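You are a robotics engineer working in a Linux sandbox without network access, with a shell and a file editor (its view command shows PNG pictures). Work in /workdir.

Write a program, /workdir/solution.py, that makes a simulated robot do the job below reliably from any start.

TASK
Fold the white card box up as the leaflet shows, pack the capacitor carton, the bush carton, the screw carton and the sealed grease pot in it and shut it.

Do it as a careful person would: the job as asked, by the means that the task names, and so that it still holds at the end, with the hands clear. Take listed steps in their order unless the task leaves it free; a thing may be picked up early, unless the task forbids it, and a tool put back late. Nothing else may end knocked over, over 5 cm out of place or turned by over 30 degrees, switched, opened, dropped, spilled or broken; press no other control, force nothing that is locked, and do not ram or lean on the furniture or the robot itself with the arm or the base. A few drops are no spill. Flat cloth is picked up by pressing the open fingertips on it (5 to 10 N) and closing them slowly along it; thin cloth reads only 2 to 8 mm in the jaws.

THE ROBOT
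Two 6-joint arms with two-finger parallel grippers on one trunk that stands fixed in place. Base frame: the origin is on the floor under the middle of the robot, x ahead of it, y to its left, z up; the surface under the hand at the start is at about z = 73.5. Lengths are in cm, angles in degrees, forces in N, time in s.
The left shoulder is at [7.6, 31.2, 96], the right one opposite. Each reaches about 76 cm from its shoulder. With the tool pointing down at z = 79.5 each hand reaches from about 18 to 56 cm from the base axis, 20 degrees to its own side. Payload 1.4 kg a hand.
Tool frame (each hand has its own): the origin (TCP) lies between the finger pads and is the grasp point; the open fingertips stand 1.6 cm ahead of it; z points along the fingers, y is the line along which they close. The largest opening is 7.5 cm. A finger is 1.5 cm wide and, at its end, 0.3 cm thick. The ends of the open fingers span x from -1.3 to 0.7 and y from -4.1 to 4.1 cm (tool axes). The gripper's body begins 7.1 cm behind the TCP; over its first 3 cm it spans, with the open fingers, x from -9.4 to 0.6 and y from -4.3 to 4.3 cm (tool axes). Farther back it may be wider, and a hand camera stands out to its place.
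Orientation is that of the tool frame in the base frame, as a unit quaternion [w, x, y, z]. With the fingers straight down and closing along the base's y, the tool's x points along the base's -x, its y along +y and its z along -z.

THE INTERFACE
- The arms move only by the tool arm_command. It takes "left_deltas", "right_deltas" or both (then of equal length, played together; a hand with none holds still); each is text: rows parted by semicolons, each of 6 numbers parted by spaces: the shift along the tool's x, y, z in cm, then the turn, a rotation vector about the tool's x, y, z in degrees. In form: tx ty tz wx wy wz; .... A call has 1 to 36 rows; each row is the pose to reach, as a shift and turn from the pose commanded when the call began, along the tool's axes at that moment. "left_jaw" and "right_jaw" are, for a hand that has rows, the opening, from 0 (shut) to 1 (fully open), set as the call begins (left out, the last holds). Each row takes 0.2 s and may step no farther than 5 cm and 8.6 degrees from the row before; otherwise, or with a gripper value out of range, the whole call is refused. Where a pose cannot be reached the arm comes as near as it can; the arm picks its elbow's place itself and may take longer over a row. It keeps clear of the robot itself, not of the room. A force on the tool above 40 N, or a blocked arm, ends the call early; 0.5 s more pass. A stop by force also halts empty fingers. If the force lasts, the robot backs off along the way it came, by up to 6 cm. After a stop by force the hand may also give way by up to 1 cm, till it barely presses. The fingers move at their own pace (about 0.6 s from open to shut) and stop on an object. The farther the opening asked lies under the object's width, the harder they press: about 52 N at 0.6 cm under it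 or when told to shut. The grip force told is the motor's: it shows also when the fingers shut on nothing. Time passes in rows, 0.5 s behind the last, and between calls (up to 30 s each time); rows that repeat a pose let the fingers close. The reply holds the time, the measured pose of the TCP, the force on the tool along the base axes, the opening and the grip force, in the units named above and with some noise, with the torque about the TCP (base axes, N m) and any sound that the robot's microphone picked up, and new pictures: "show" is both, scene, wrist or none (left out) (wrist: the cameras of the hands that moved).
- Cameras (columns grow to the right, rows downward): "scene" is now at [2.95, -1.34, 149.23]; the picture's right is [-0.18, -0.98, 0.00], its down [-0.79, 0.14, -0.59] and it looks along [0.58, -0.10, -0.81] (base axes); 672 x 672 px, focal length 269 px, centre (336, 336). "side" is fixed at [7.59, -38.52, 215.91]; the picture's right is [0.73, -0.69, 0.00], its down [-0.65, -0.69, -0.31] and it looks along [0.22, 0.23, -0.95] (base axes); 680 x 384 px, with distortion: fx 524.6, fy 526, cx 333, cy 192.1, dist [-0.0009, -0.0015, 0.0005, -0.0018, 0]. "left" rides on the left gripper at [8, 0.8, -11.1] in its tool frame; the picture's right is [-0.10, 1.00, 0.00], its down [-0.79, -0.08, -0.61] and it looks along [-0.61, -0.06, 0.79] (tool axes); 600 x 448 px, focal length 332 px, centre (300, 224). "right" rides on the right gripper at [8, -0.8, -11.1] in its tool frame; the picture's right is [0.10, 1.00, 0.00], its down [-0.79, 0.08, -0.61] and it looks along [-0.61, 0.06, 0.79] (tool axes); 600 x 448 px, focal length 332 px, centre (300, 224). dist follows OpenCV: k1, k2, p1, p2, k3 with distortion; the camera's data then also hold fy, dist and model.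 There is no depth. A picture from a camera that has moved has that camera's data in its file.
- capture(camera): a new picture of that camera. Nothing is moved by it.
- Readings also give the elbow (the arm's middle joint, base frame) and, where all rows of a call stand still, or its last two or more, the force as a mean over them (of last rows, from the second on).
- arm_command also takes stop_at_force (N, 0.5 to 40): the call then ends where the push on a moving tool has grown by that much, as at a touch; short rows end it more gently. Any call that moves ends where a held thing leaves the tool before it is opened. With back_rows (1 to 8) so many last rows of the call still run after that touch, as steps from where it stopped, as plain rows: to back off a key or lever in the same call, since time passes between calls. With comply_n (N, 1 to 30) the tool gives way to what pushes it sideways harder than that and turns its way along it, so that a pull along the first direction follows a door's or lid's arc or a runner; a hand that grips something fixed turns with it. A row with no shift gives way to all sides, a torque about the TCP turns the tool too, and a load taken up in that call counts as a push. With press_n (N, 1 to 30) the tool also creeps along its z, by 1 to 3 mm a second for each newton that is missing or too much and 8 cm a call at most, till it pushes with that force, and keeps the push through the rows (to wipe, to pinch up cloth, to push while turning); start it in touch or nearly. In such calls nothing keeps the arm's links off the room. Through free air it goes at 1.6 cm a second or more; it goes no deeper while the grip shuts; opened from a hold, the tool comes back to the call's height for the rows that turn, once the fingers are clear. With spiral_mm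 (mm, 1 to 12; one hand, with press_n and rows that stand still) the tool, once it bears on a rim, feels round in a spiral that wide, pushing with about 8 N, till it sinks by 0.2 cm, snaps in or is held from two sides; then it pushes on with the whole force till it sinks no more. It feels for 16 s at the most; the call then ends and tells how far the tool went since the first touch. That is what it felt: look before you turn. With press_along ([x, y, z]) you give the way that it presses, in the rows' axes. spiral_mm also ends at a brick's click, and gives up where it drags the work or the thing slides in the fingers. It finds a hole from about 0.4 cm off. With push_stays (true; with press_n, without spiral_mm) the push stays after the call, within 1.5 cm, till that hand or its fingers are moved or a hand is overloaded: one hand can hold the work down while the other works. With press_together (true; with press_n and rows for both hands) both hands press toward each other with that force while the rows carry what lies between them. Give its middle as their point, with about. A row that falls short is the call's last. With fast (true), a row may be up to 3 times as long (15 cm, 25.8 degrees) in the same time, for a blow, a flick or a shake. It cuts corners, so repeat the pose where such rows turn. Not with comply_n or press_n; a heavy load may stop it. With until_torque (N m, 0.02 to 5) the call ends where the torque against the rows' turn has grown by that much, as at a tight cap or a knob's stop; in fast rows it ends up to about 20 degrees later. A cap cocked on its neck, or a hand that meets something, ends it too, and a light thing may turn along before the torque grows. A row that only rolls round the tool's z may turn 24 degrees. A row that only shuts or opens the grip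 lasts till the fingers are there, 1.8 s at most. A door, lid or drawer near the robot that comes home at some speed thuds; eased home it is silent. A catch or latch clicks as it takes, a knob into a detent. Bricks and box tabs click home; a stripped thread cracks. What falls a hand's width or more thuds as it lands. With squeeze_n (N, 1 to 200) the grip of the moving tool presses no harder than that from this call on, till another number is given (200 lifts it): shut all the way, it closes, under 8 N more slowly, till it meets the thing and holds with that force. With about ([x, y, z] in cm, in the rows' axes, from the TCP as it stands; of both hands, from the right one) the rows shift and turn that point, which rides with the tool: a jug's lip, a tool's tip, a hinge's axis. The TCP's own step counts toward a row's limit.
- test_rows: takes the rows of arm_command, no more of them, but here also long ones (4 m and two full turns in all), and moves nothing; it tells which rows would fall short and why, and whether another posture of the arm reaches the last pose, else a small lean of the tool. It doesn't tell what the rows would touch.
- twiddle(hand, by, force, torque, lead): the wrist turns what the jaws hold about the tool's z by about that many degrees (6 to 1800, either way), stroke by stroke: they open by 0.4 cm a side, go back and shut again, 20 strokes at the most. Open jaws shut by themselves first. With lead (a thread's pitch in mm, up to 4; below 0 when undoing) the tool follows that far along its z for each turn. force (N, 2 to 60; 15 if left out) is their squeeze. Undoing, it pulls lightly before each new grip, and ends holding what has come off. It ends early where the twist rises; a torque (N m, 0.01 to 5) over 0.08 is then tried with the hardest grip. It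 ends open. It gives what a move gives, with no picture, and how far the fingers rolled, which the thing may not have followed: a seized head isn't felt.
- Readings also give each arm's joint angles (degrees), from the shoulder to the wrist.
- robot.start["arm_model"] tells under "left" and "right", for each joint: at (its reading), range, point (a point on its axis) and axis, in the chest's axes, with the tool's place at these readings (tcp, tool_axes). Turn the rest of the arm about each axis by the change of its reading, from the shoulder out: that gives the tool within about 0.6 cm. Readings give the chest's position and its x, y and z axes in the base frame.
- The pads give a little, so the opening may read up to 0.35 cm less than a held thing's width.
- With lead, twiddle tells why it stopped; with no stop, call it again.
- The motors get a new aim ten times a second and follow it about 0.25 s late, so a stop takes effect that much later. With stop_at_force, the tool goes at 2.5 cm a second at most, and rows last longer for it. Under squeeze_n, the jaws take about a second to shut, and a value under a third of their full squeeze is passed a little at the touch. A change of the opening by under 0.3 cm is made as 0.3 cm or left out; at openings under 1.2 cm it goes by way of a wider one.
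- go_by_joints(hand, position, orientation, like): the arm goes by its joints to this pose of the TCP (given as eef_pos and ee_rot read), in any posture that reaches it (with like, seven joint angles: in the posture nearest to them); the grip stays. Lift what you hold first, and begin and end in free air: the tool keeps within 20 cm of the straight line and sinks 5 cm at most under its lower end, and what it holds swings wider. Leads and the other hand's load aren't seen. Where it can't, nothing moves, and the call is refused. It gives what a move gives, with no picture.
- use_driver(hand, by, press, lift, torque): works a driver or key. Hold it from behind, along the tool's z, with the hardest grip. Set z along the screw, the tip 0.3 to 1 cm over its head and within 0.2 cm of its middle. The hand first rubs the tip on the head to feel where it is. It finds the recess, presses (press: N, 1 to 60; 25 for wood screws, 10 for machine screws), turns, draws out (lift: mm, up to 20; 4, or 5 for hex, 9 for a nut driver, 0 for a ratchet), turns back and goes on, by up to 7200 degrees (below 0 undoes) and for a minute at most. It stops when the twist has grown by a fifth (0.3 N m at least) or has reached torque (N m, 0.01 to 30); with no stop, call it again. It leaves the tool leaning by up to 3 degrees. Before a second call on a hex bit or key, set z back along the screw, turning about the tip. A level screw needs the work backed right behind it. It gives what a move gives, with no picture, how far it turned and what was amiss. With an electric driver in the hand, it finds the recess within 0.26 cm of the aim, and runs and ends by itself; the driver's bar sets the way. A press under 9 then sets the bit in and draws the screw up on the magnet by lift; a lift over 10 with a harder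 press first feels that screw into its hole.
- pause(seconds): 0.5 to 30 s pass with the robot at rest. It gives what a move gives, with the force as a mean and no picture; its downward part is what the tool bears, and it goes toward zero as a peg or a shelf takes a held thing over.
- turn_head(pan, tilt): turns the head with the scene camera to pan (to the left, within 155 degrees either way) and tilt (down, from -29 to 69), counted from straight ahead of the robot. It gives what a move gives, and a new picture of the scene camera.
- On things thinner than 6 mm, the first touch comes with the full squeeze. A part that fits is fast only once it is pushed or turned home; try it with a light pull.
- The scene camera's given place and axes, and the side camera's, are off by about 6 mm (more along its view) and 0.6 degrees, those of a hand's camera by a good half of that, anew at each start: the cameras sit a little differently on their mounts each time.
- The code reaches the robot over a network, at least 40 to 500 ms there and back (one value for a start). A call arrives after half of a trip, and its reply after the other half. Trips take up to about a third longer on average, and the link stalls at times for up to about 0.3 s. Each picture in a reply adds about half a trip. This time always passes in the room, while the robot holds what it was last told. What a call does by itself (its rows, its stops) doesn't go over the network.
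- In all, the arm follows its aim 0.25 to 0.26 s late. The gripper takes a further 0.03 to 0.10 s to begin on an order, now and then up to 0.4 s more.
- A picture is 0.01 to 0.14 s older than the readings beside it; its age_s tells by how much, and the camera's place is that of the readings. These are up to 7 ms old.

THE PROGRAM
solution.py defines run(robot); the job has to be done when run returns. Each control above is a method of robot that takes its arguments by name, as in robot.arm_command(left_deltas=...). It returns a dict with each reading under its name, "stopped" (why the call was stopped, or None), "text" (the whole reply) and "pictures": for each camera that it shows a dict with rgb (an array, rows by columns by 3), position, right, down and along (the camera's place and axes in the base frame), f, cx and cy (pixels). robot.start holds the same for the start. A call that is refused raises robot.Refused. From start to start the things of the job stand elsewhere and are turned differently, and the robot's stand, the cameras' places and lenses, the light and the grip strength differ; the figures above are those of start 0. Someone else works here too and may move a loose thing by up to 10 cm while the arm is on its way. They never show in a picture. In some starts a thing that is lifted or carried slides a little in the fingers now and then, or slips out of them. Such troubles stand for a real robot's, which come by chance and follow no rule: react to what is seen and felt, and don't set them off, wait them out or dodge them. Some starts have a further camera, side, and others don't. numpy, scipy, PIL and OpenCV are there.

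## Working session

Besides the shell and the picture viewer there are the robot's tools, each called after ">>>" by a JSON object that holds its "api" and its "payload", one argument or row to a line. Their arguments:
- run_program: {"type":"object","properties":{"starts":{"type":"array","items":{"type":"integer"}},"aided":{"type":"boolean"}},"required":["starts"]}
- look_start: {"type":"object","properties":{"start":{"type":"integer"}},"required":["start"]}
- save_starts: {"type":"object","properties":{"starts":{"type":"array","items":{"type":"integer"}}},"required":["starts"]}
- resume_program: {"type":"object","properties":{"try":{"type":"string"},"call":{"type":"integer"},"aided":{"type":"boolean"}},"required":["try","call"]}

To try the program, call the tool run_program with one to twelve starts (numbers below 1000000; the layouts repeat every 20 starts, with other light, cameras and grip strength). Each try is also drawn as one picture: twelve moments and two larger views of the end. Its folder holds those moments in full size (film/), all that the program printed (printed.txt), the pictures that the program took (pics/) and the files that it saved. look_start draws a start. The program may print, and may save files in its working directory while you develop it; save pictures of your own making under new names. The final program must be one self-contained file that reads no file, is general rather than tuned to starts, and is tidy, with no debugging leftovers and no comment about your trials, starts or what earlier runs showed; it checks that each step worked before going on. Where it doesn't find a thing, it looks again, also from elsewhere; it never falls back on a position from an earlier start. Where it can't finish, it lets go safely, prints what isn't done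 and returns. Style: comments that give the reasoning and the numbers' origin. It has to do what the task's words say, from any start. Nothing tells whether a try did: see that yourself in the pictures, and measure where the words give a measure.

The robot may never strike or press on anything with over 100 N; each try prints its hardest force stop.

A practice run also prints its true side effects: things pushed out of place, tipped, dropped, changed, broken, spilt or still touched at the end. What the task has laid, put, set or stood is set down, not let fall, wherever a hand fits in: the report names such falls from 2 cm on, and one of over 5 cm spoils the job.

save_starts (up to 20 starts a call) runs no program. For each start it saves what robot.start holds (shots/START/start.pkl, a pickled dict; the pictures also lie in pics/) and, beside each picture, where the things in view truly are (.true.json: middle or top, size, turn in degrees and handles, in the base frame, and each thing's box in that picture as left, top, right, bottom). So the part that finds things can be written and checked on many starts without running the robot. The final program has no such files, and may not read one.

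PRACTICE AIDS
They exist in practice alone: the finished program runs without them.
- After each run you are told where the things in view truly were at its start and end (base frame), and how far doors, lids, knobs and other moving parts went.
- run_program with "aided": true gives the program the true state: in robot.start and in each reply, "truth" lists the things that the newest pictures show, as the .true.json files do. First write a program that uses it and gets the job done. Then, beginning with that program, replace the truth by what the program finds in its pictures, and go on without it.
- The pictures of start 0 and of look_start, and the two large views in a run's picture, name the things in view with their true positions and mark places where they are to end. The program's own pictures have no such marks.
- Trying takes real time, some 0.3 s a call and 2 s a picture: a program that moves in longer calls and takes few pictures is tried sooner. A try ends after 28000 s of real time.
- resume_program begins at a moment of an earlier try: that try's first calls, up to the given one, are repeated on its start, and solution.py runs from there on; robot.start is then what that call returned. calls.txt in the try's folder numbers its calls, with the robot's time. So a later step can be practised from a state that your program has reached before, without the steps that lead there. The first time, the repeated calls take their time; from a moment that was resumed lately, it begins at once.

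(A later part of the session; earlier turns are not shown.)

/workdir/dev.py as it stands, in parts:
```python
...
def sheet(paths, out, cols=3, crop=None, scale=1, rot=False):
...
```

```bash
cd /workdir && cat src/j_pack*
```

```text
# ---------------------------------------------------------------------------------------------------------------------
# Packing
# ---------------------------------------------------------------------------------------------------------------------

# Size in cm, colour and place in the box. With a = log(R/G) and b = log(G/B), wood, card and the robot all lie in the band
# |a - b| < 0.2 from (-0.1, -0.1) to (0.4, 0.45), whatever the light; each test is positive only well off that band.
# The places leave 2 cm behind the front wall for the flap and 1.5 cm beside the side walls for the wings.
ITEMS = {'capacitor carton': (V(5.6, 4, 2.2), lambda a, b: np.minimum(-a - b - .35, -b - .15), V(3.9, -2.5, T)),
         'bush carton': (V(4.8, 3.4, 2), lambda a, b: np.minimum(b - a - .35, b - .55), V(4.2, 4.1, T)),
         'screw carton': (V(4.4, 3, 1.8), lambda a, b: np.minimum(a - b - .35, a - .52), V(-4.2, -2.8, T)),
         'sealed grease pot': (V(4, 4, 2.1), lambda a, b: np.minimum(b - a - .27, np.minimum(-a - .06, b)), V(-3.2, 3.2, T))}
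BOARD = 1.2                                                 # thickness of the board on which the things lie
BOX_CORNERS = np.array([(x, y, z) for x in (-.5, .5) for y in (-.5, .5) for z in (0, 1)])
POT_LID = np.array([(*(p / 2), z) for p in ROUND for z in (.68, 1)])     # only the pot's lid is green


class Sighting:
    """A thing's foot (base frame), its turn, its size as it lies, and by how many cm its outline missed the model's."""

    def __init__(self, foot, yaw, size, misfit):
        self.foot, self.yaw, self.size, self.misfit = foot, yaw, size, misfit

    def in_box_frame(self, cell):
        origin, B = cell.box()
        return B.T @ (self.foot - origin), B.T @ rot(Z, self.yaw)


def fit_outline(pic, eye, axes, pixels, shape, size, level):
    """Compares how far a patch of colour reaches in 24 directions with the model's outline, at each turn of the model."""
    reach = (pixels @ ROUND.T).max(0)
    yaws = np.arange(0, 180, 2.)
    models = Rotation.from_euler('z', yaws[:, None], degrees=True).as_matrix() @ (shape * size).T
    middle = (pixels.max(0) + pixels.min(0)) / 2
    for _ in range(4):
        ray = axes @ V(*((middle - pic.c) / pic.f), 1)
        depth = (TABLE + level + size[2] / 2 - eye[2]) / min(ray[2], -.05)
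        foot = eye + depth * ray - Z * size[2] / 2
        error = reach - (pic.pixels((models.transpose(0, 2, 1) + foot - eye) @ axes) @ ROUND.T).max(1)
        shift = error @ ROUND * 2 / len(ROUND)
        error -= shift @ ROUND.T
        blur = np.clip(error.mean(1, keepdims=True), -2.5, 0)          # blur eats up to 2.5 pixels off a patch
        misfit = np.sqrt(((error - .85 * blur) ** 2).mean(1)) * depth / pic.f
        best = misfit.argmin()
        middle = middle + shift[best]
    return Sighting(foot, yaws[best], size, misfit[best])


def spot_item(pic, eye, axes, name, level_at):
    """The patch in a picture that best matches a thing, or None. A carton that has fallen may lie on any face."""
    size, colour, _ = ITEMS[name]
    light = np.log(cv2.GaussianBlur(pic.rgb.astype('f'), (0, 0), 1) + 6)
    mask = (colour(light[..., 0] - light[..., 1], light[..., 1] - light[..., 2]) > 0).astype(np.uint8)
    scale = pic.f / (eye[2] - TABLE)                        # pixels per cm, at most
    mask = cv2.morphologyEx(mask, cv2.MORPH_OPEN, np.ones((3, 3) if scale > 6 else (1, 1)))
    # The white label cuts the colour in two, so parts within 2 cm of each other belong together.
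    count, groups, stats, _ = cv2.connectedComponentsWithStats(cv2.dilate(mask, np.ones((int(scale) * 2 + 1,) * 2)))
    shapes = [(POT_LID, size)] if 'pot' in name else [(BOX_CORNERS, size[list(k)]) for k in ((0, 1, 2), (0, 2, 1), (1, 2, 0))]
    found = []
    for group in 1 + np.argsort(-stats[1:, cv2.CC_STAT_AREA])[:4]:
        pixels = cv2.convexHull(np.argwhere(mask & (groups == group))[:, ::-1].astype(np.int32))[:, 0].astype(float)
        level = level_at(fit_outline(pic, eye, axes, pixels, *shapes[0], BOARD / 2).foot)
        fits = [fit_outline(pic, eye, axes, pixels, *shape, level) for shape in shapes]
        best = min(fits, key=lambda s: s.misfit + .12 * (s is not fits[0]))
        if best.misfit < 1.6 and 12 < best.foot[0] < 78 and abs(best.foot[1]) < 55:
            found.append(best)
    return min(found, key=lambda s: s.misfit, default=None)


def waist(name):
    """Points on and inside a thing's outline at half its height, for a size of 1."""
    square = np.array([(x, y, .5) for x in (-.5, 0, .5) for y in (-.5, 0, .5)])
    return square / np.c_[np.maximum(2 * np.hypot(*square.T[:2]), 1)[:, None] * (1, 1), np.ones(9)] if 'pot' in name else square


def finger_points(gap):
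    """Points on the outside of both fingers and under the camera, from the fingertips, in tool axes."""
    z = np.arange(1.6, -6, -.8)
    flare, thick = (np.interp(-z, [-f[0] for f in FINGER], [f[k] for f in FINGER]) for k in (1, 2))
    points = [np.c_[.7 + (flare - .7) * part, side * (gap / 2 + thick * (1 - .7 * part)), z]
              for side in (-1, 1) for part in np.linspace(0, 1, 7)]
    return np.vstack(points + [[(x, y, -9.5) for x in np.arange(6, 10.1, .8) for y in np.arange(-2.4, 2.5, .8)]]) - TIP


class Packer:
    """Finds the four things with the cameras and sets them into the box with the left hand."""
    HAND, GRIP_HEIGHT, CARRY_HEIGHT = 'left', .6, 8.5      # fingertips over a thing's foot; over the table, to clear the walls
    SQUEEZE = 8                                             # N: ample for things of under 100 g, and gentle on a carton

    def __init__(self, cell):
        self.cell, self.known = cell, {}
        self.avoid, self.misses = [], 0                     # hand poses that have failed on the present thing; empty grasps

    def level_at(self, foot):
        """What a thing stands on. Shaded parts of the board are missing from the map, so near it counts as on it."""
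        origin, B = self.cell.box()
        if np.all(abs(B.T @ (foot - origin))[:2] < (9, 8.3)):
            return T
        return BOARD if self.cell.table.room_at(foot[:2]) < 7 else 0

    def look(self, camera):
        """Notes all things that a new picture shows, and returns them."""
        pic = self.cell.picture(camera)
        eye, axes = self.cell.camera(camera, pic)
        seen = {}
        for name in ITEMS:
            new, old = spot_item(pic, eye, axes, name, self.level_at), self.known.get(name)
            # A thing half hidden by a finger or by glare only bears out a clearer sighting at the same place.
            if new and old and new.misfit > max(old.misfit, .2) and np.linalg.norm(new.foot - old.foot) < 1 + min(2 * new.misfit, 1.6):
                seen[name] = old
            elif new and new.misfit < .8:
                seen[name] = new
        self.known.update(seen)
        print(self.cell.n, camera, self.cell.items(seen)) #D
        return seen

    def look_at(self, point, height, roll=0):
        origin, B = self.cell.box()
        above = B.T @ (V(*point[:2], TABLE + height) - origin)
        self.cell.travel(self.HAND, self.cell.upright(self.HAND, above, roll=roll), height=10, gap=OPEN)
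        return self.look(self.HAND)

    def search(self, name):
        """Looks where the thing was last seen, then with the head, then over the table's left half and the box."""
        if name in self.known and name in self.look_at(self.known[name].foot, 10):
            return
        park(self.cell, self.HAND)
        if name in self.look('scene') and name in self.look_at(self.known[name].foot, 10):
            return
        for point, roll in (((45, 18), 0), (self.cell.x[BOX], 0), ((55, 5), 30), ((33, 8), -30), ((50, 35), 0), ((33, 32), 30)):
            if name in self.look_at(point, 22, roll):
                return
        raise Trouble('the %s is nowhere to be seen' % name)

    def clearance(self, points, name):
        """How far points (box frame) stay from the box's walls and from the other things."""
        low = points[points[:, 2] < 6.2]
        room = [abs((abs(low[:, :2]) - (9.15, 8.4)).max(1)).min() - .45]
        for other, s in self.known.items():
            foot, R = s.in_box_frame(self.cell)
            if other != name:
                room.append((abs((low - foot - Z * s.size[2] / 2) @ R) - s.size / 2).max(1).min())
        return min(room)

    def plan(self, name):
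        """The grasp and the pose in the box that leave most room for the fingers and the joints. The thing stays level,
        so the hand has the same slant in both."""
        cell, s = self.cell, self.known[name]
        foot, R = s.in_box_frame(cell)

        def worth(pose, points):
            reach = min(margin(self.HAND, *cell.world(Pose(pose.tip + height * Z, pose.R))) for height in (0, 7))
            room = self.clearance(pose.tip + points @ pose.R.T, name) if reach > -5 else -3
            return min(reach, 12) / 12 + min(room, .9, 4 * room)

        options = {}
        for side in range(0, 360, 30 if 'pot' in name else 90):
            width = s.size[1 if side % 180 == 0 else 0]
            for slant in (5, 15, 22, 29, 36):                # the slant keeps the finger's flare above the walls
                tilt = frame(-Z - np.tan(np.radians(slant)) * X, X)
                grasp = Pose(foot + Z * self.GRIP_HEIGHT, R @ rot(Z, side) @ tilt)
                tried = sum(np.linalg.norm(turn_between(grasp.R, Q)) < 20 for Q in self.avoid)
                value = worth(grasp, finger_points(min(width + 2.4, OPEN))) - .1 * width - .01 * abs(slant - 15) - .8 * tried
                options.setdefault(slant, []).append((value, width, grasp, tilt))
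        plans = []
        for value, width, grasp, tilt in [o for some in options.values() for o in sorted(some, key=lambda o: -o[0])[:2]]:
            body = (waist(name) * s.size - Z * self.GRIP_HEIGHT) @ R.T @ grasp.R
            points = np.vstack([finger_points(width + 1.2), body])
            for owner, (_, _, place) in ITEMS.items():
                for yaw in range(-180, 180, 15):
                    drop = Pose(place + Z * (self.GRIP_HEIGHT + .1), rot(Z, yaw) @ tilt)
                    plans.append((value + worth(drop, points) - .6 * (owner != name), width, grasp, drop))
        print('   plan %.2f w%.1f slant %.0f' % (lambda p: (p[0], p[1], np.degrees(np.arccos(-p[2].R[2, 2]))))(max(plans, key=lambda p: p[0])), max(plans, key=lambda p: p[0])[3].tip[:2]) #D
        return max(plans, key=lambda p: p[0])[1:]

    def pick(self, name):
        """Returns the grasp and where to set the thing down, or None if the jaws didn't get it."""
        cell, hand = self.cell, self.HAND
        for last_try in (False, False, False, True):        # till the look from just above bears the plan out
            before = self.known[name]
            width, grasp, drop = self.plan(name)
            gap = min(width + 2.4, OPEN)
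            cell.travel(hand, Pose(grasp.tip - 7 * grasp.R[:, 2], grasp.R), height=self.CARRY_HEIGHT, gap=OPEN, squeeze_n=30)
            if name not in self.look(hand):                 # it has been moved, or glare hides it from this side
                self.avoid.append(grasp.R)
                return None
            s = self.known[name]
            turned = 0 if 'pot' in name else (s.yaw - before.yaw + 90) % 180 - 90
            same = np.linalg.norm(s.foot - before.foot) < 1.5 and abs(turned) < 12 and np.all(s.size == before.size)
            if last_try or same and s.misfit < .3:
                break
        tip = s.in_box_frame(cell)[0] + Z * self.GRIP_HEIGHT
        lower = BOARD * (self.misses % 2)                   # after an empty grasp: the thing may lie beside the board
        grasp = Pose(V(*tip[:2], max(tip[2] - lower, self.GRIP_HEIGHT)), rot(Z, turned) @ grasp.R)
        above = Pose(grasp.tip - 3.5 * grasp.R[:, 2], grasp.R)
        if cell.move(hand, above, above, gap=gap) and cell.move(hand, grasp, step=1.2):
            cell.move(hand, *[grasp] * 7, gap=0, squeeze_n=self.SQUEEZE)
        print(cell.n, 'grasp', name, width, cell.gap(hand), cell.last[hand + '_gripper_force'], cell.force(hand)) #D
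        if abs(cell.gap(hand) + .15 - width) < .5:
            return grasp, drop
        self.avoid.append(grasp.R)
        self.misses += 1
        self.release()
        return None

    def release(self):
        cell, here = self.cell, self.cell.pose(self.HAND)
        cell.laden = None
        cell.move(self.HAND, *[here] * 4, gap=cell.gap(self.HAND) + 1.3, squeeze_n=30)
        cell.move(self.HAND, Pose(V(*here.tip[:2], max(here.tip[2], self.CARRY_HEIGHT)), here.R), step=2)
        cell.settle(self.HAND)

    def lower_to(self, pose):
        """Brings the held thing down gently. Tells whether it is still held and near enough to the ground to be let go."""
        cell, hand = self.cell, self.HAND
        if cell.move(hand, Pose(pose.tip + 1.2 * Z, pose.R), step=2, holding=True):
            cell.move(hand, pose, step=.6, holding=True)
        return cell.gap(hand) > 1.2 and cell.pose(hand).tip[2] < pose.tip[2] + 1.3

    def set_down(self, name, grasp, drop):
        """Carries the thing over the walls and lets go of it on the box's floor; failing that, back where it was."""
        cell, hand = self.cell, self.HAND
        cell.laden, source = hand, cell.world(grasp)
        try:
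            approach(cell, hand, lambda: Pose(V(*drop.tip[:2], self.CARRY_HEIGHT), drop.R), height=self.CARRY_HEIGHT, holding=True)
            down = self.lower_to(drop)
        except Trouble as trouble:
            print(cell.n, 'set_down:', trouble) #D
            down = False
        print(cell.n, 'drop', name, down, cell.gap(hand), cell.force(hand), cell.pose(hand).tip - drop.tip) #D
        if down:
            self.known[name] = Sighting(cell.world(Pose(V(*drop.tip[:2], T), drop.R))[0], 0, self.known[name].size, .2)
        elif cell.gap(hand) > 1.2:
            grasp = cell.local(*source)
            cell.travel(hand, Pose(grasp.tip + 4 * Z, grasp.R), height=self.CARRY_HEIGHT)
            self.lower_to(grasp)
        self.release()

    def is_packed(self, name):
        """Last seen on the box's floor, out of the way of the flap and the wings."""
        s = self.known[name]
        foot, R = s.in_box_frame(self.cell)
        return np.all(abs((foot + waist(name) * s.size @ R.T)[:, :2] - (0, .6)) < (8.2, 7.6))

    def pack(self, name):
        """A thing that slipped out or was moved is picked up again wherever it lies."""
        self.avoid, self.misses = [], 0
        for _ in range(9):
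            self.search(name)
            if self.is_packed(name):
                return
            held = self.pick(name)
            if held:
                self.set_down(name, *held)
        raise Trouble('the %s could not be put into the box' % name)
```

```bash
cd /workdir && for d in runs/087_*; do echo == $d; wc -l $d/probe.txt; cut -c1-330 $d/probe.txt | head -14; done
```

```text
== runs/087_start43
6 runs/087_start43/probe.txt
165 l L [ 2. -7.  8.] R [-0. 16. 10.] | every row is in reach
178 r L [ 2. -8. -0.] R [-9.  6.  3.] | right hand would fall short: row 9, 15 (row 9: the arm would meet the other arm; short by 0.9 cm and 0.0 degrees; another posture of the arm reaches the last pose)
179 r L [ 2. -8. -0.] R [-9.  6.  3.] | right hand would fall short: row 9, 15 (row 9: the arm would meet the other arm; short by 0.9 cm and 0.0 degrees; another posture of the arm reaches the last pose)
197 r L [  3. -18.  -0.] R [ -4. -12.   7.] | right hand would fall short: row 15 (row 15: the arm would meet the other arm; short by 0.5 cm and 0.0 degrees; another posture of the arm reaches the last pose)
328 r L [ 2. -9.  1.] R [-6. -9.  6.] | right hand would fall short: row 15 (row 15: the arm would meet the other arm; short by 5.7 cm and 0.0 degrees; another posture of the arm reaches the last pose)
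333 r L [ 2. -9.  1.] R [-6. -9.  5.] | right hand would fall short: row 15 (row 15: the arm would meet the other arm; short by 6.3 cm and 0.0 degrees; another posture of the arm reaches the last pose)
== runs/087_start46
13 runs/087_start46/probe.txt
176 l L [ 2. -7.  8.] R [-0. 16. 10.] | every row is in reach
189 r L [ 2. -8. -0.] R [-9.  6.  3.] | right hand would fall short: row 15 (row 15: the arm would meet the other arm; short by 1.2 cm and 0.0 degrees; another posture of the arm reaches the last pose)
190 r L [ 2. -8. -0.] R [-9.  5.  3.] | right hand would fall short: row 15 (row 15: the arm would meet the other arm; short by 1.2 cm and 0.0 degrees; another posture of the arm reaches the last pose)
334 l L [ 2. -7.  3.] R [3. 2. 0.] | left hand would fall short: row 16 (row 16: the arm would meet the other arm; short by 0.6 cm and 0.0 degrees; another posture of the arm reaches the last pose)
348 r L [ 2. -8.  2.] R [ -6. -10.  10.] | right hand would fall short: row 8, 11, 14, 15, 17 (row 8: the arm would meet the other arm; short by 1.2 cm and 0.0 degrees; another posture of the arm reaches the last pose)
349 r L [ 2. -8.  2.] R [-6. -9.  6.] | right hand would fall short: row 8, 14, 15 (row 8: the arm would meet the other arm; short by 0.5 cm and 0.0 degrees; another posture of the arm reaches the last pose)
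350 l L [ 2. -8.  2.] R [-6. -9.  6.] | left hand would fall short: row 7, 13, 16 (row 7: the arm would meet the other arm; short by 1.3 cm and 0.0 degrees; another posture of the arm reaches the last pose)
351 r L [ 2. -8.  2.] R [-6. -9.  6.] | right hand would fall short: row 14, 15 (row 14: the arm would meet the other arm; short by 1.1 cm and 0.0 degrees; another posture of the arm reaches the last pose)
353 l L [ 2. -8.  1.] R [-6. -9.  6.] | left hand would fall short: row 13, 16 (row 13: the arm would meet the other arm; short by 2.6 cm and 0.0 degrees; another posture of the arm reaches the last pose)
355 l L [ 2. -8.  1.] R [-6. -9.  6.] | left hand would fall short: row 13, 16 (row 13: the arm would meet the other arm; short by 2.6 cm and 0.0 degrees; another posture of the arm reaches the last pose)
356 r L [ 2. -8.  1.] R [-6. -9.  6.] | right hand would fall short: row 14, 15 (row 14: the arm would meet the other arm; short by 1.3 cm and 0.0 degrees; another posture of the arm reaches the last pose)
358 l L [ 2. -8.  1.] R [-6. -9.  5.] | left hand would fall short: row 13, 16 (row 13: the arm would meet the other arm; short by 1.6 cm and 0.0 degrees; another posture of the arm reaches the last pose)
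511 r L [ 1. -8.  2.] R [-1. 13. 22.] | right hand would fall short: row 15 (row 15: the arm would meet the other arm; short by 2.6 cm and 0.0 degrees; no clear posture reaches the last pose from here; it does with the tool turned by [0.0, 11.0, -11.0] degrees about the base axes)
== runs/087_start55
1 runs/087_start55/probe.txt
193 l L [ 2. -7.  8.] R [ 0. 16. 10.] | every row is in reach
== runs/087_start59
35 runs/087_start59/probe.txt
219 l L [ 2. -7.  8.] R [-0. 16. 10.] | every row is in reach
232 r L [ 2. -8. -0.] R [-9.  6.  3.] | right hand would fall short: row 9, 15 (row 9: the arm would meet the other arm; short by 0.4 cm and 0.0 degrees; another posture of the arm reaches the last pose)
233 r L [ 2. -8. -0.] R [-9.  5.  2.] | right hand would fall short: row 9, 15 (row 9: the arm would meet the other arm; short by 0.4 cm and 0.0 degrees; another posture of the arm reaches the last pose)
249 r L [  3. -18.  -0.] R [-10. -13.   8.] | right hand would fall short: row 15 (row 15: the arm would meet the other arm; short by 0.5 cm and 0.0 degrees; another posture of the arm reaches the last pose)
377 l L [ 2. -8.  5.] R [4. 2. 0.] | left hand would fall short: row 16 (row 16: the arm would meet the other arm; short by 1.0 cm and 0.0 degrees; another posture of the arm reaches the last pose)
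379 l L [ 2. -7.  4.] R [4. 2. 0.] | left hand would fall short: row 10, 16 (row 10: the arm would meet the other arm; short by 0.4 cm and 0.0 degrees; another posture of the arm reaches the last pose)
380 l L [ 2. -7.  4.] R [4. 2. 0.] | left hand would fall short: row 16 (row 16: the arm would meet the other arm; short by 1.7 cm and 0.0 degrees; another posture of the arm reaches the last pose)
381 l L [ 2. -7.  4.] R [4. 2. 0.] | left hand would fall short: row 16 (row 16: the arm would meet the other arm; short by 1.7 cm and 0.0 degrees; another posture of the arm reaches the last pose)
383 l L [ 2. -7.  4.] R [4. 2. 0.] | left hand would fall short: row 10, 16, 17 (row 10: the arm would meet the other arm; short by 0.9 cm and 0.0 degrees; another posture of the arm reaches the last pose)
384 l L [ 2. -7.  4.] R [4. 2. 0.] | left hand would fall short: row 10, 16, 17 (row 10: the arm would meet the other arm; short by 0.8 cm and 0.0 degrees; another posture of the arm reaches the last pose)
385 l L [ 2. -7.  3.] R [4. 2. 0.] | left hand would fall short: row 10, 16, 17 (row 10: the arm would meet the other arm; short by 0.8 cm and 0.0 degrees; another posture of the arm reaches the last pose)
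388 l L [ 2. -8.  2.] R [4. 2. 0.] | left hand would fall short: row 16 (row 16: the arm would meet the other arm; short by 1.7 cm and 0.0 degrees; another posture of the arm reaches the last pose)
388 l L [ 2. -8.  2.] R [4. 2. 0.] | left hand would fall short: row 16 (row 16: the arm would meet the other arm; short by 1.7 cm and 0.0 degrees; another posture of the arm reaches the last pose)
390 l L [ 2. -9.  2.] R [4. 2. 0.] | left hand would fall short: row 16 (row 16: the arm would meet the other arm; short by 1.7 cm and 0.0 degrees; another posture of the arm reaches the last pose)
```

```bash
cd /workdir && for d in runs/087_*; do echo == $d; grep -E '=====|Trouble|!|final|seen|behind|pressed' $d/log.txt | cut -c1-150; done | head -130
```

```text
== runs/087_start43
===== 0 finding the card [] boxerr -35.9 12.2 -179.0 m0
===== 3 the side walls [] boxerr 0.6 -0.3 1.0 m0
===== 155 the ears [near 83/84 nf 0/-4 nb 0/-4 far 86/86 ff 0/-9 fb 0/-9] boxerr -0.1 0.0 0.9 m129
===== 211 the front wall [near 78/78 nf 91/91 nb 91/91 far 80/80 ff 88/89 fb 93/93] boxerr 0.0 -0.1 0.2 m111
   ! 315 stopped in row 2 (left hand): the held thing left the tool; the commanded pose is now the  []
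   ! 316 stopped in row 2 (left hand): the held thing left the tool; the commanded pose is now the  []
329 pressed 0 [-5.87 -9.16  5.62] [ 2.  4. 24.] lead [-8.06  1.2 ] g 0.92 [ 0. -4.  4.] front 90 top 62 inner 180 near 88 far 88 nf 90 ff 90
334 pressed 0 [-5.86 -9.15  5.43] [ 0.  2. 25.] lead [-8.16  1.26] g 0.92 [ 1. -4.  0.] front 90 top 72 inner 180 near 88 far 88 nf 90 ff 90
   ! 335  ['heard: click, click']
===== 339 creasing the wings and the flap [front 90/90 top 80/81 inner 180/179 near 89/89 nf 90/90 nb 91/90 far 89/89 ff 90/90 fb 93/92] boxerr 0.2 -0
   ! 348 stopped in row 4 (right hand): the force on the tool passed its limit at 46 N (the reading []
===== 477 the back wall [front 90/90 top 80/81 inner 180/179 flap 58/58 near 89/89 nf 90/90 nb 91/90 nw 90/90 far 89/89 ff 90/90 fb 92/92 fw 95/95] bo
503 behind True [front 89/90 top 80/81 inner 180/180 back 22/-0 flap 58/59 near 88/89 nf 90/90 nb 90/90 nw 90/90 far 89/89 ff 90/90 fb 92/92 fw 95/95]
===== 510 packing [front 89/90 top 80/79 inner 180/179 back 29/-0 flap 58/58 near 88/89 nf 90/90 nb 90/90 nw 90/90 far 89/89 ff 90/90 fb 92/92 fw 95/9
515 left cap m0.09 z1.2 e-0.0,0.0,0 | bus m0.14 z1.2! e0.6,0.6,-2
===== 575 shutting the lid [front 89/90 top 80/79 inner 180/179 back 30/29 flap 58/58 near 89/89 nf 90/90 nb 90/90 nw 91/90 far 89/89 ff 90/90 fb 92/9
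581 behind True [front 89/90 top 80/79 inner 180/180 back 29/29 flap 58/58 near 89/89 nf 90/90 nb 90/90 nw 91/90 far 89/89 ff 90/90 fb 92/92 fw 95/95]
590 seen True [front 90/90 top 79/77 inner 180/179 back 91/90 lid 63/63 flap 57/58 near 89/89 nf 90/90 nb 90/90 nw 91/90 far 89/89 ff 90/90 fb 92/92 f
591 seen R [6.26 5.69] [1. 1. 2.] L [-12.71  10.79] [-1.  1. -2.] box [-0.32  0.15] back 90 lid 63 flap 58 nw 90 fw 95
624 final True [front 90/90 top 79/77 inner 180/179 back 89/88 lid 92/91 flap 87/89 near 89/89 nf 90/90 nb 90/90 nw 91/90 far 89/89 ff 89/90 fb 92/90 
== runs/087_start46
===== 0 finding the card [] boxerr -46.7 27.6 171.0 m0
===== 2 the side walls [] boxerr 0.3 0.1 -1.0 m0
   ! 147 stopped in row 3 (right hand): the held thing left the tool; the commanded pose is now the []
   ! 149 stopped in row 3 (right hand): the held thing left the tool; the commanded pose is now the []
===== 166 the ears [near 85/85 nf 0/-7 nb 0/-7 far 84/84 ff 0/-5 fb 0/-5] boxerr 0.3 0.1 -0.9 m130
===== 223 the front wall [near 78/78 nf 90/90 nb 90/90 far 78/78 ff 89/89 fb 90/90] boxerr 0.3 0.2 -0.0 m122
   ! 337 stopped in row 2 (left hand): the held thing left the tool; the commanded pose is now the  []
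352 pressed 0 [-5.81 -9.19  5.68] [-1.  5. 26.] lead [-8.04  1.55] g 0.87 [ 1. -5.  4.] front 90 top 60 inner 180 near 88 far 88 nf 90 ff 90
357 pressed 0 [-5.79 -9.09  5.55] [ 0.  2. 27.] lead [-8.04  1.4 ] g 0.9 [ 1. -3.  3.] front 90 top 72 inner 180 near 88 far 88 nf 90 ff 90
   ! 358  ['heard: click, click']
===== 362 creasing the wings and the flap [front 90/90 top 80/81 inner 180/179 near 89/89 nf 90/90 nb 90/90 far 89/89 ff 90/90 fb 90/90] boxerr 0.3 -0
===== 493 the back wall [front 90/90 top 80/81 inner 180/179 flap 58/58 near 89/89 nf 90/90 nb 90/90 nw 88/88 far 89/89 ff 90/90 fb 90/90 fw 92/92] bo
515 behind True [front 88/90 top 80/80 inner 180/180 back 22/-0 flap 58/58 near 89/89 nf 90/90 nb 90/90 nw 89/88 far 89/89 ff 90/90 fb 90/90 fw 92/92]
===== 522 packing [front 88/90 top 80/79 inner 180/179 back 29/-0 flap 58/58 near 89/89 nf 90/90 nb 90/90 nw 89/88 far 89/89 ff 90/90 fb 90/90 fw 92/9
525 scene cap m0.60 z1.2 e-0.0,0.5,7 | bus m0.14 z1.2 e0.4,0.6,-1 | scr m0.53 z1.2! e-1.0,0.8,9 | sea m0.06 z1.2 e0.2,0.6,0
574 left bus m0.26 z0.0! e-17.2,28.8,-80 | sea m0.03 z1.2 e-0.0,0.2,0
585 left bus m0.31 z0.3! e0.4,0.5,-60 | scr m0.04 z0.3 e0.3,-0.1,-1 | sea m0.04 z0.3 e0.2,-0.2,0
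===== 587 shutting the lid [front 89/90 top 80/79 inner 180/179 back 29/28 flap 58/58 near 89/89 nf 90/90 nb 90/90 nw 89/88 far 89/89 ff 90/90 fb 90/9
593 behind True [front 89/90 top 80/79 inner 180/180 back 28/28 flap 58/58 near 89/89 nf 90/90 nb 90/90 nw 89/88 far 89/89 ff 90/90 fb 90/90 fw 92/92]
602 seen True [front 90/90 top 80/77 inner 180/179 back 90/90 lid 64/64 flap 56/58 near 89/89 nf 89/90 nb 90/90 nw 89/88 far 89/89 ff 90/90 fb 90/90 f
603 seen R [5.96 5.68] [0. 2. 3.] L [-13.04  10.82] [-1.  0. -3.] box [-0.19  0.2 ] back 90 lid 64 flap 58 nw 88 fw 92
636 final True [front 90/90 top 80/77 inner 180/179 back 89/88 lid 92/91 flap 87/88 near 89/89 nf 90/90 nb 90/90 nw 89/88 far 89/89 ff 90/90 fb 90/90 
== runs/087_start55
===== 0 finding the card [] boxerr -49.1 8.8 179.0 m0
===== 3 the side walls [] boxerr 0.9 -1.2 1.0 m0
   ! 28 stopped in row 3 (right hand): the force on the tool passed its limit at 50 N (the reading []
   ! 38 stopped in row 3 (right hand): the force on the tool passed its limit at 47 N (the reading []
   ! 49 stopped in row 4 (right hand): the force on the tool passed its limit at 45 N (the reading []
   ! 100 stopped in row 3 (right hand): the held thing left the tool; the commanded pose is now the []
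   ! 178 stopped in row 3 (right hand): the held thing left the tool; the commanded pose is now the []
===== 183 the ears [near 84/83 nb 0/-3 far 82/83 ff 0/-6 fb 0/-6] boxerr -0.1 0.2 -0.2 m114
===== 237 the front wall [near 77/77 nf 90/90 nb 91/91 far 78/78 ff 88/88 fb 92/92] boxerr 0.2 0.0 0.1 m206
   ! 347 stopped in row 1 (left hand): the held thing left the tool; the commanded pose is now the  []
   ! 348 stopped in row 3 (left hand): the held thing left the tool; the commanded pose is now the  []
362 pressed 0 [-5.82 -9.47  5.58] [ 1.  2. 24.] lead [-7.92  1.58] g 0.9 [-1.  1.  4.] front 90 top 65 inner 180 near 88 far 88 nf 90 ff 90
   ! 363  ['heard: click, click']
===== 367 creasing the wings and the flap [front 90/90 top 80/80 inner 180/179 near 89/89 nf 90/90 nb 91/91 far 89/89 ff 90/90 fb 92/91] boxerr 0.3 -0
===== 514 the back wall [front 90/90 top 80/80 inner 180/179 flap 56/56 near 89/89 nf 90/90 nb 91/90 nw 86/86 far 89/89 ff 90/90 fb 91/91 fw 94/94] bo
540 behind True [front 90/90 top 80/79 inner 180/180 back 22/0 flap 56/56 near 89/89 nf 90/90 nb 91/90 nw 86/86 far 89/89 ff 90/90 fb 91/91 fw 94/94] 
===== 547 packing [front 90/90 top 80/78 inner 180/179 back 29/81 flap 56/56 near 89/89 nf 90/90 nb 91/90 nw 86/86 far 89/89 ff 90/90 fb 91/91 fw 94/9
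===== 612 shutting the lid [front 89/90 top 80/78 inner 180/179 back 29/28 flap 56/56 near 89/89 nf 90/90 nb 90/90 nw 88/86 far 88/89 ff 90/90 fb 92/9
618 behind True [front 89/90 top 80/78 inner 180/180 back 28/28 flap 56/56 near 89/89 nf 90/90 nb 90/90 nw 88/86 far 88/89 ff 90/90 fb 91/91 fw 94/94]
627 seen True [front 90/90 top 80/76 inner 180/179 back 90/90 lid 64/64 flap 53/53 near 89/89 nf 89/90 nb 90/90 nw 88/87 far 88/89 ff 90/90 fb 91/91 f
628 seen R [6.2  5.59] [-0.  2.  3.] L [-12.63  10.88] [ 1. -0. -2.] box [-0.13  0.04] back 90 lid 64 flap 53 nw 87 fw 94
661 final True [front 90/90 top 80/76 inner 180/179 back 89/88 lid 92/92 flap 87/88 near 89/89 nf 90/90 nb 90/90 nw 88/88 far 88/89 ff 90/90 fb 91/90 
== runs/087_start59
===== 0 finding the card [] boxerr -50.0 22.2 178.0 m0
===== 2 the side walls [] boxerr 1.0 -0.3 0.0 m0
   ! 88 stopped in row 3 (right hand): the held thing left the tool; the commanded pose is now the []
   ! 90 stopped in row 3 (right hand): the held thing left the tool; the commanded pose is now the []
   ! 190 stopped in row 3 (right hand): the held thing left the tool; the commanded pose is now the []
   ! 193 stopped in row 3 (right hand): the held thing left the tool; the commanded pose is now the []
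===== 209 the ears [near 84/84 nf 0/-4 nb 0/-4 far 82/82 ff 0/-4 fb -0/-5] boxerr 0.2 0.4 0.9 m129
===== 267 the front wall [near 79/77 nf 90/91 nb 93/91 far 77/77 ff 90/89 fb 90/90] boxerr -0.0 0.3 0.0 m109
   ! 387 stopped in row 2 (left hand): the held thing left the tool; the commanded pose is now the  []
401 pressed 0 [-5.78 -9.41  5.52] [-0.  1. 24.] lead [-7.97  1.38] g 0.86 [-1.  1.  5.] front 90 top 60 inner 180 near 88 far 88 nf 90 ff 90
407 pressed 0 [-5.69 -9.39  5.31] [ 1.  1. 25.] lead [-7.99  1.34] g 0.9 [ 1. -3. -0.] front 90 top 72 inner 180 near 88 far 88 nf 90 ff 90
   ! 410  ['heard: click, click']
414 pressed 2 [-5.58 -9.47  5.12] [ 0.  2. 27.] lead [-7.96  1.34] g 0.94 [ 1. -3. -0.] front 90 top 80 inner 180 near 89 far 89 nf 90 ff 90
   ! 417  ['right hand out of reach, approached as far as the arm can: row 5 (row 5: the arm would meet the other arm; short by 0.3 cm and 0.0 degrees
   ! 418  ['left hand out of reach, approached as far as the arm can: row 4 (row 4: the arm would meet the other arm; short by 2.3 cm and 1.0 degrees)
===== 419 creasing the wings and the flap [front 90/90 top 80/80 inner 180/179 near 89/89 nf 90/90 nb 91/91 far 89/89 ff 90/90 fb 90/90] boxerr 0.8 -0
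===== 568 the back wall [front 90/90 top 80/80 inner 180/179 flap 57/57 near 89/89 nf 90/90 nb 91/91 nw 94/95 far 89/89 ff 90/90 fb 90/90 fw 91/91] bo
590 behind True [front 89/90 top 80/79 inner 180/180 back 22/-0 flap 57/57 near 89/89 nf 90/90 nb 91/91 nw 94/95 far 89/89 ff 90/90 fb 90/90 fw 91/91]
===== 597 packing [front 89/90 top 80/78 inner 180/179 back 29/-0 flap 57/57 near 89/89 nf 90/90 nb 91/91 nw 94/95 far 89/89 ff 90/90 fb 90/90 fw 91/9
===== 662 shutting the lid [front 88/90 top 80/78 inner 180/179 back 28/28 flap 57/57 near 89/89 nf 90/90 nb 91/91 nw 95/95 far 88/89 ff 90/90 fb 90/9
668 behind True [front 87/90 top 80/77 inner 180/180 back 28/28 flap 57/57 near 89/89 nf 90/90 nb 91/91 nw 95/95 far 89/89 ff 90/90 fb 90/90 fw 91/91]
677 seen True [front 90/90 top 80/76 inner 180/179 back 91/90 lid 63/63 flap 56/57 near 89/89 nf 90/90 nb 90/91 nw 95/95 far 89/89 ff 90/90 fb 90/90 f
678 seen R [6.17 5.63] [-0.  2.  4.] L [-12.76  10.85] [-1.  1. -2.] box [-0.2  0. ] back 90 lid 63 flap 57 nw 95 fw 91
   ! 701 stopped in row 2 (left hand): the held thing left the tool; the commanded pose is now the  []
712 final True [front 90/90 top 80/76 inner 180/179 back 89/88 lid 92/91 flap 87/89 near 89/89 nf 93/90 nb 90/90 nw 95/94 far 89/89 ff 91/90 fb 90/90 
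```

```bash
cd /workdir && sed -n '15,40p' runs/087_start59/probe.txt | sed 's/the arm would meet the other arm/MEET/; s/another posture.*//' | cut -c1-170; grep -A14 '^401 pressed' runs/087_start59/log.txt | cut -c1-200; sed -n '/^39[5-9]/,/^425/p' runs/087_start59/forces.txt
```

```text
392 l L [ 2. -8.  2.] R [4. 2. 0.] | left hand would fall short: row 16 (row 16: MEET; short by 1.7 cm and 0.0 degrees; 
393 l L [ 2. -8.  2.] R [4. 2. 0.] | left hand would fall short: row 16 (row 16: MEET; short by 1.7 cm and 0.0 degrees; 
394 l L [ 2. -8.  1.] R [4. 2. 0.] | left hand would fall short: row 16 (row 16: MEET; short by 1.3 cm and 0.0 degrees; 
396 r L [ 2. -8.  1.] R [ -6. -10.   9.] | right hand would fall short: row 2, 8, 14, 15, 17 (row 2: MEET; short by 0.9 cm and 0.0 degrees; 
397 r L [ 2. -8.  1.] R [ -6. -10.   6.] | right hand would fall short: row 8, 9, 14, 15, 16 (row 8: MEET; short by 1.1 cm and 0.0 degrees; 
398 l L [ 2. -8.  1.] R [-6. -9.  6.] | left hand would fall short: row 7, 10, 13, 15, 16, 17 (row 7: MEET; short by 1.8 cm and 0.0 degrees; 
399 r L [ 2. -8.  1.] R [-6. -9.  6.] | right hand would fall short: row 3, 8, 9, 14, 15, 17 (row 3: MEET; short by 2.0 cm and 0.0 degrees; 
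400 r L [ 2. -8.  1.] R [-6. -9.  6.] | right hand would fall short: row 3, 8, 9, 14, 15, 17 (row 3: MEET; short by 1.8 cm and 0.0 degrees; 
402 l L [ 2. -8.  1.] R [-6. -9.  5.] | left hand would fall short: row 4, 7, 10, 13, 16, 17 (row 4: MEET; short by 0.5 cm and 0.0 degrees; 
404 l L [ 2. -8.  1.] R [-6. -9.  5.] | left hand would fall short: row 4, 7, 10, 13, 16, 17 (row 4: MEET; short by 0.5 cm and 0.0 degrees; 
405 r L [ 2. -8.  1.] R [-6. -9.  5.] | right hand would fall short: row 2, 3, 8, 9, 14, 15, 18 (row 2: MEET; short by 0.5 cm and 0.0 degrees; no clear posture reaches th
406 r L [ 2. -8.  1.] R [-6. -9.  5.] | right hand would fall short: row 2, 3, 8, 9, 14, 15, 18 (row 2: MEET; short by 0.5 cm and 0.0 degrees; no clear posture reaches th
408 l L [ 2. -8.  1.] R [-6. -9.  5.] | left hand would fall short: row 4, 7, 10, 13, 16, 17 (row 4: MEET; short by 0.6 cm and 0.0 degrees; 
410 l L [ 2. -8.  1.] R [-6. -9.  5.] | left hand would fall short: row 4, 7, 10, 13, 16, 17 (row 4: MEET; short by 0.6 cm and 0.0 degrees; 
411 r L [ 2. -8.  1.] R [-6. -9.  5.] | right hand would fall short: row 2, 3, 8, 9, 14, 15, 18 (row 2: MEET; short by 0.6 cm and 0.0 degrees; no clear posture reaches th
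412 r L [ 2. -8.  1.] R [-6. -9.  5.] | right hand would fall short: row 2, 3, 8, 9, 14, 15, 18 (row 2: MEET; short by 0.8 cm and 0.0 degrees; no clear posture reaches th
413 r L [ 2. -8.  1.] R [-6. -9.  5.] | right hand would fall short: row 2, 3, 8, 9, 12, 14, 15, 18 (row 2: MEET; short by 0.8 cm and 0.0 degrees; no clear posture reache
415 l L [ 2. -8.  1.] R [-6. -9.  5.] | left hand would fall short: row 1, 4, 7, 10, 13, 16, 17 (row 1: MEET; short by 0.5 cm and 0.0 degrees; 
417 r L [ 2. -8.  1.] R [-6. -7.  9.] | right hand would fall short: row 2, 4, 8, 10, 12, 14, 15, 16, 17 (row 2: MEET; short by 1.5 cm and 0.0 degrees; 
418 l L [ 2. -8.  1.] R [-6. -7.  9.] | left hand would fall short: row 1, 7, 8, 9, 13, 14, 15, 16, 18 (row 1: MEET; short by 1.5 cm and 0.0 degrees; no clear posture rea
586 r L [ 1. -8.  2.] R [-1. 12. 22.] | right hand would fall short: row 9, 15, 18 (row 9: MEET; short by 2.4 cm and 0.0 degrees; no clear posture reaches the last pose f
401 pressed 0 [-5.78 -9.41  5.52] [-0.  1. 24.] lead [-7.97  1.38] g 0.86 [-1.  1.  5.] front 90 top 60 inner 180 near 88 far 88 nf 90 ff 90
403 eased 0 lead [-7.73  1.35] g 1.26 [-2.  3.  0.] front 90 top 69 inner 177 near 88 far 88 nf 90 ff 90
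407 pressed 0 [-5.69 -9.39  5.31] [ 1.  1. 25.] lead [-7.99  1.34] g 0.9 [ 1. -3. -0.] front 90 top 72 inner 180 near 88 far 88 nf 90 ff 90
409 eased 0 lead [-7.84  1.33] g 1.3 [ 1. -0. -1.] front 90 top 79 inner 179 near 89 far 89 nf 90 ff 90
   ! 410  ['heard: click, click']
414 pressed 2 [-5.58 -9.47  5.12] [ 0.  2. 27.] lead [-7.96  1.34] g 0.94 [ 1. -3. -0.] front 90 top 80 inner 180 near 89 far 89 nf 90 ff 90
416 eased 2 lead [-7.78  1.34] g 1.33 [ 1. -2.  0.] front 90 top 80 inner 179 near 89 far 89 nf 90 ff 90
   ! 417  ['right hand out of reach, approached as far as the arm can: row 5 (row 5: the arm would meet the other arm; short by 0.3 cm and 0.0 degrees)']
   ! 418  ['left hand out of reach, approached as far as the arm can: row 4 (row 4: the arm would meet the other arm; short by 2.3 cm and 1.0 degrees)']
419 open lead [-6.44  1.32] g 4.03 [-0.  0.  0.] front 90 top 80 inner 179 near 89 far 89 nf 90 ff 90
===== 419 creasing the wings and the flap [front 90/90 top 80/80 inner 180/179 near 89/89 nf 90/90 nb 91/91 far 89/89 ff 90/90 fb 90/90] boxerr 0.8 -0.1 0.6 m88
420 place [ 42. -20. 180.] off [ 0.74  1.16 -0.56]
420 pinch far wing room 20
426 level -1.8 share 0.79 short 1 sink 0.00
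430 far wing ok +1 (38, 42) 3.1 [fw 12/18] boxerr 0.5 -1.0 1.3 m71
395 r tip [3.67 1.07 3.3 ] F [-5.  1. -2.] gap 0.00 grip 9
396 r tip [-6.05 -9.59  9.22] F [3. 0. 0.] gap 0.00 grip 8
397 r tip [-6.38 -9.5   6.29] F [-2.  1.  3.] gap 0.00 grip 8
398 l tip [ 2.19 -8.42  1.41] F [-2.  3.  4.] gap 0.86 grip 19
399 r tip [-5.86 -9.32  5.57] F [-0.  1. 22.] gap 0.00 grip 8
400 r tip [-5.78 -9.41  5.52] F [-0.  1. 24.] gap 0.00 grip 8
402 l tip [ 2.12 -8.36  1.36] F [-2.  3.  0.] gap 1.26 grip 0
404 l tip [ 2.16 -8.41  1.34] F [ 1. -3.  0.] gap 0.90 grip 20
405 r tip [-5.69 -9.33  5.33] F [-0.  1. 25.] gap 0.00 grip 8
406 r tip [-5.69 -9.39  5.31] F [ 1.  1. 25.] gap 0.00 grip 9
408 l tip [ 2.16 -8.49  1.33] F [ 1. -0. -1.] gap 1.30 grip 0
410 l tip [ 2.16 -8.43  1.34] F [ 2. -5.  0.] gap 0.94 grip 9
411 r tip [-5.61 -9.4   5.19] F [-1.  2. 26.] gap 0.00 grip 8
412 r tip [-5.61 -9.44  5.15] F [ 1.  2. 26.] gap 0.00 grip 8
413 r tip [-5.58 -9.47  5.12] F [ 0.  2. 27.] gap 0.00 grip 8
415 l tip [ 2.16 -8.45  1.34] F [ 1. -2.  0.] gap 1.33 grip 0
417 r tip [-6.01 -7.22  8.68] F [ 0. -2. -1.] gap 0.00 grip 8
418 l tip [ 2.18 -8.45  1.34] F [-0.  0.  0.] gap 4.03 grip 0
420 l tip [ 12.53 -69.36  23.74] F [ 3.  3. -1.] gap 4.03 grip 0
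421 r tip [-10.79  23.66   7.55] F [-3.  0.  2.] gap 7.49 grip 0
423 r tip [-10.78  23.44   1.77] F [ 4. -1.  1.] gap 6.34 grip 0
424 r tip [-9.8  23.29 -0.18] F [-2.  0. 26.] gap 6.30 grip 0
425 r tip [-9.86 23.36 -0.2 ] F [-1.  1. 26.] gap 6.30 grip 0
```

View /workdir/runs/087_start59/film.png

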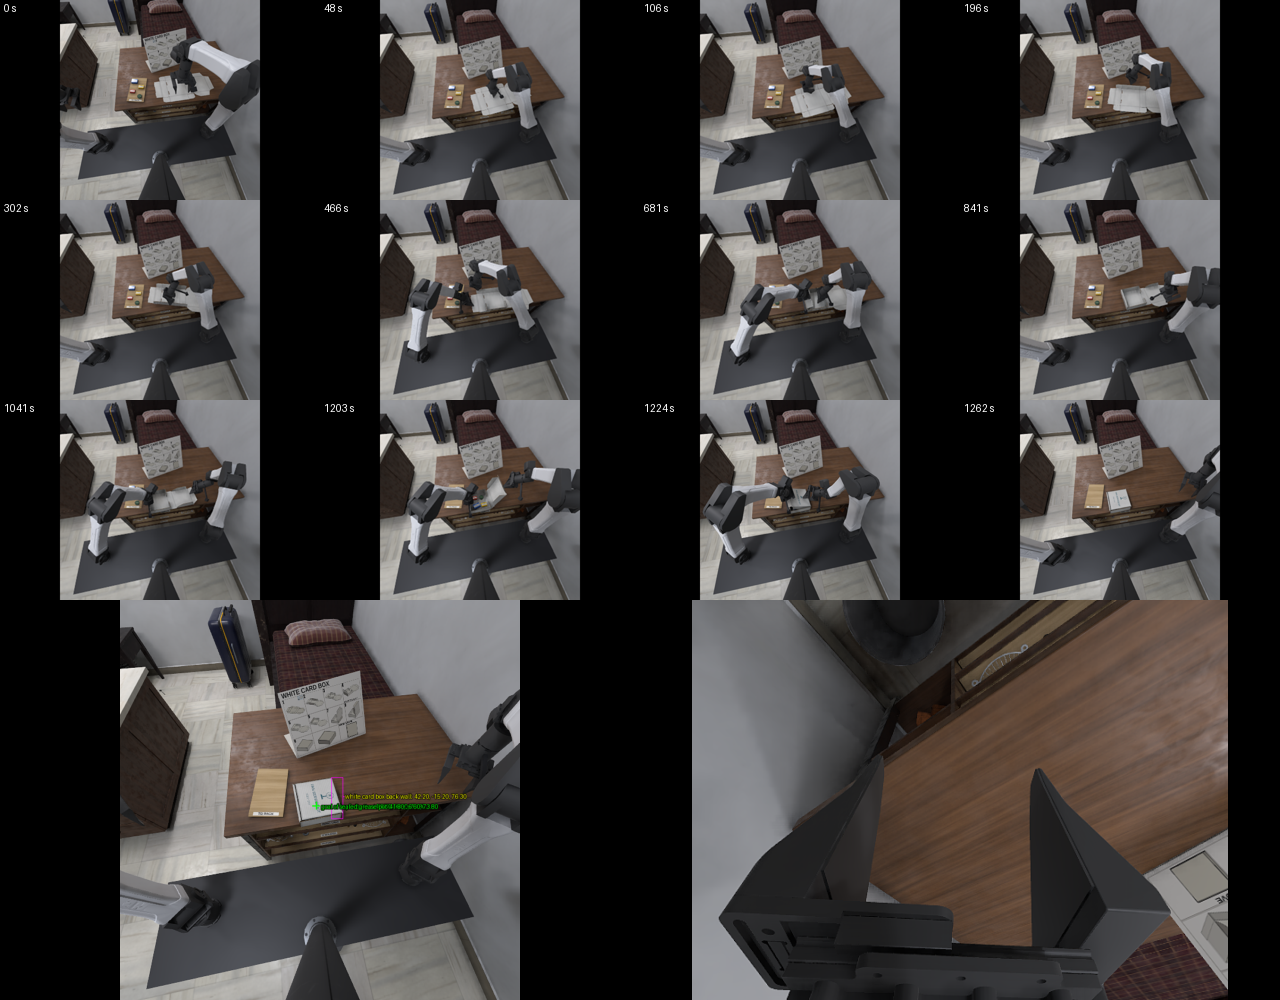

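```bash
cd /workdir && grep -h -E ' (seen|final) (True|False)' runs/08[467]*/log.txt | awk '{print $2,$3}' | sort | uniq -c; grep -h ' cornered ' runs/08[467]*/log.txt | cut -c1-150 | head -30; python3 - <<'E'
import dev,glob
fs=[sorted(glob.glob(d+'/v*.jpg'))[k] for d in sorted(glob.glob('runs/087*')) for k in (-2,-1)]
dev.sheet(fs,'tmp/a.png',4,.6)
E
```

```text
      1 final False
     21 final True
     22 seen True
623 cornered R [5.9  5.51] [2. 3. 3.] L [-8.33  5.2 ] [-1.  0.  2.] box [-0.05 -0.52] back 90 lid 64 flap 58 nw 94 fw 95
572 cornered R [6.05 5.78] [1. 4. 6.] L [-8.5   5.03] [-0. -2.  2.] box [0.97 1.24] back 90 lid 64 flap 59 nw 90 fw 92
571 cornered R [5.93 5.66] [0. 3. 3.] L [-8.39  4.88] [-1. -0. -0.] box [-0.15  0.01] back 90 lid 64 flap 57 nw 91 fw 94
596 cornered R [6.14 5.64] [1. 8. 5.] L [-8.42  4.92] [ 1. -2.  3.] box [0.31 1.37] back 90 lid 64 flap 56 nw 88 fw 95
560 cornered R [5.93 5.62] [5. 4. 6.] L [-8.52  4.99] [ 1. -1.  2.] box [0.25 1.15] back 90 lid 64 flap 58 nw 87 fw 95
623 cornered R [6.13 5.69] [0. 4. 3.] L [-8.53  5.17] [-0.  0.  3.] box [-0.11 -0.43] back 90 lid 62 flap 60 nw 91 fw 94
597 cornered R [6.04 5.4 ] [1. 4. 4.] L [-8.38  5.05] [ 1. -2.  2.] box [-1.32 -0.43] back 90 lid 64 flap 60 nw 94 fw 92
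598 cornered R [6.1  5.64] [1. 5. 5.] L [-8.32  5.07] [-1. -2.  1.] box [0.19 1.46] back 90 lid 64 flap 59 nw 90 fw 94
579 cornered R [6.06 5.54] [2. 5. 6.] L [-8.5   4.95] [ 1. -2.  2.] box [-0.05  0.46] back 90 lid 64 flap 56 nw 88 fw 95
594 cornered R [5.9  5.66] [1. 5. 4.] L [-8.51  5.07] [ 0. -1.  2.] box [0.21 0.31] back 90 lid 64 flap 56 nw 90 fw 95
609 cornered R [6.15 5.57] [1. 7. 6.] L [-8.41  4.92] [ 1. -2.  2.] box [0.41 0.13] back 90 lid 64 flap 58 nw 88 fw 94
576 cornered R [6.03 5.63] [-0.  4.  6.] L [-8.6   5.12] [ 1. -2.  2.] box [0.19 0.53] back 90 lid 64 flap 58 nw 91 fw 95
589 cornered R [6.03 5.67] [0. 3. 4.] L [-8.57  4.99] [-1. -1.  4.] box [-0.1   0.35] back 90 lid 64 flap 58 nw 90 fw 92
640 cornered R [6.17 5.61] [2. 4. 6.] L [-8.35  4.93] [ 1. -2.  2.] box [0.06 0.17] back 90 lid 64 flap 55 nw 91 fw 91
625 cornered R [6.09 5.53] [2. 6. 5.] L [-8.48  5.15] [-0. -2.  1.] box [0.07 0.19] back 90 lid 64 flap 58 nw 88 fw 92
630 cornered R [6.11 5.63] [3. 4. 5.] L [-8.35  5.04] [-1. -0.  0.] box [-0.1   0.05] back 90 lid 64 flap 57 nw 88 fw 93
703 cornered R [6.   5.65] [0. 4. 5.] L [-8.48  5.11] [-0. -1.  2.] box [-0.04  0.31] back 91 lid 64 flap 59 nw 91 fw 92
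611 cornered R [5.93 5.62] [3. 5. 2.] L [-8.51  5.07] [-0. -3.  2.] box [0.25 0.25] back 90 lid 64 flap 58 nw 91 fw 94
588 cornered R [6.07 5.67] [-2.  3.  0.] L [-8.53  5.02] [ 1. -1.  2.] box [0.07 0.36] back 90 lid 64 flap 58 nw 90 fw 95
600 cornered R [6.07 5.65] [0. 3. 6.] L [-8.43  5.  ] [-0. -1.  3.] box [-0.25  0.01] back 90 lid 64 flap 58 nw 88 fw 92
625 cornered R [6.02 5.57] [-1.  4.  5.] L [-8.51  5.06] [-2. -2. -0.] box [0.14 0.25] back 90 lid 64 flap 56 nw 87 fw 94
675 cornered R [6.1  5.61] [-1.  3.  4.] L [-8.37  4.99] [ 0. -1.  2.] box [-0.13  0.04] back 90 lid 63 flap 57 nw 95 fw 91Traceback (most recent call last):
  File "<stdin>", line 3, in <module>
  File "/workdir/dev.py", line 14, in sheet
    if crop: ims = [i.crop(crop) for i in ims]
                    ~~~~~~^^^^^^
    if box[2] < box[0]:
       ~~~^^^
TypeError: 'float' object is not subscriptable
```

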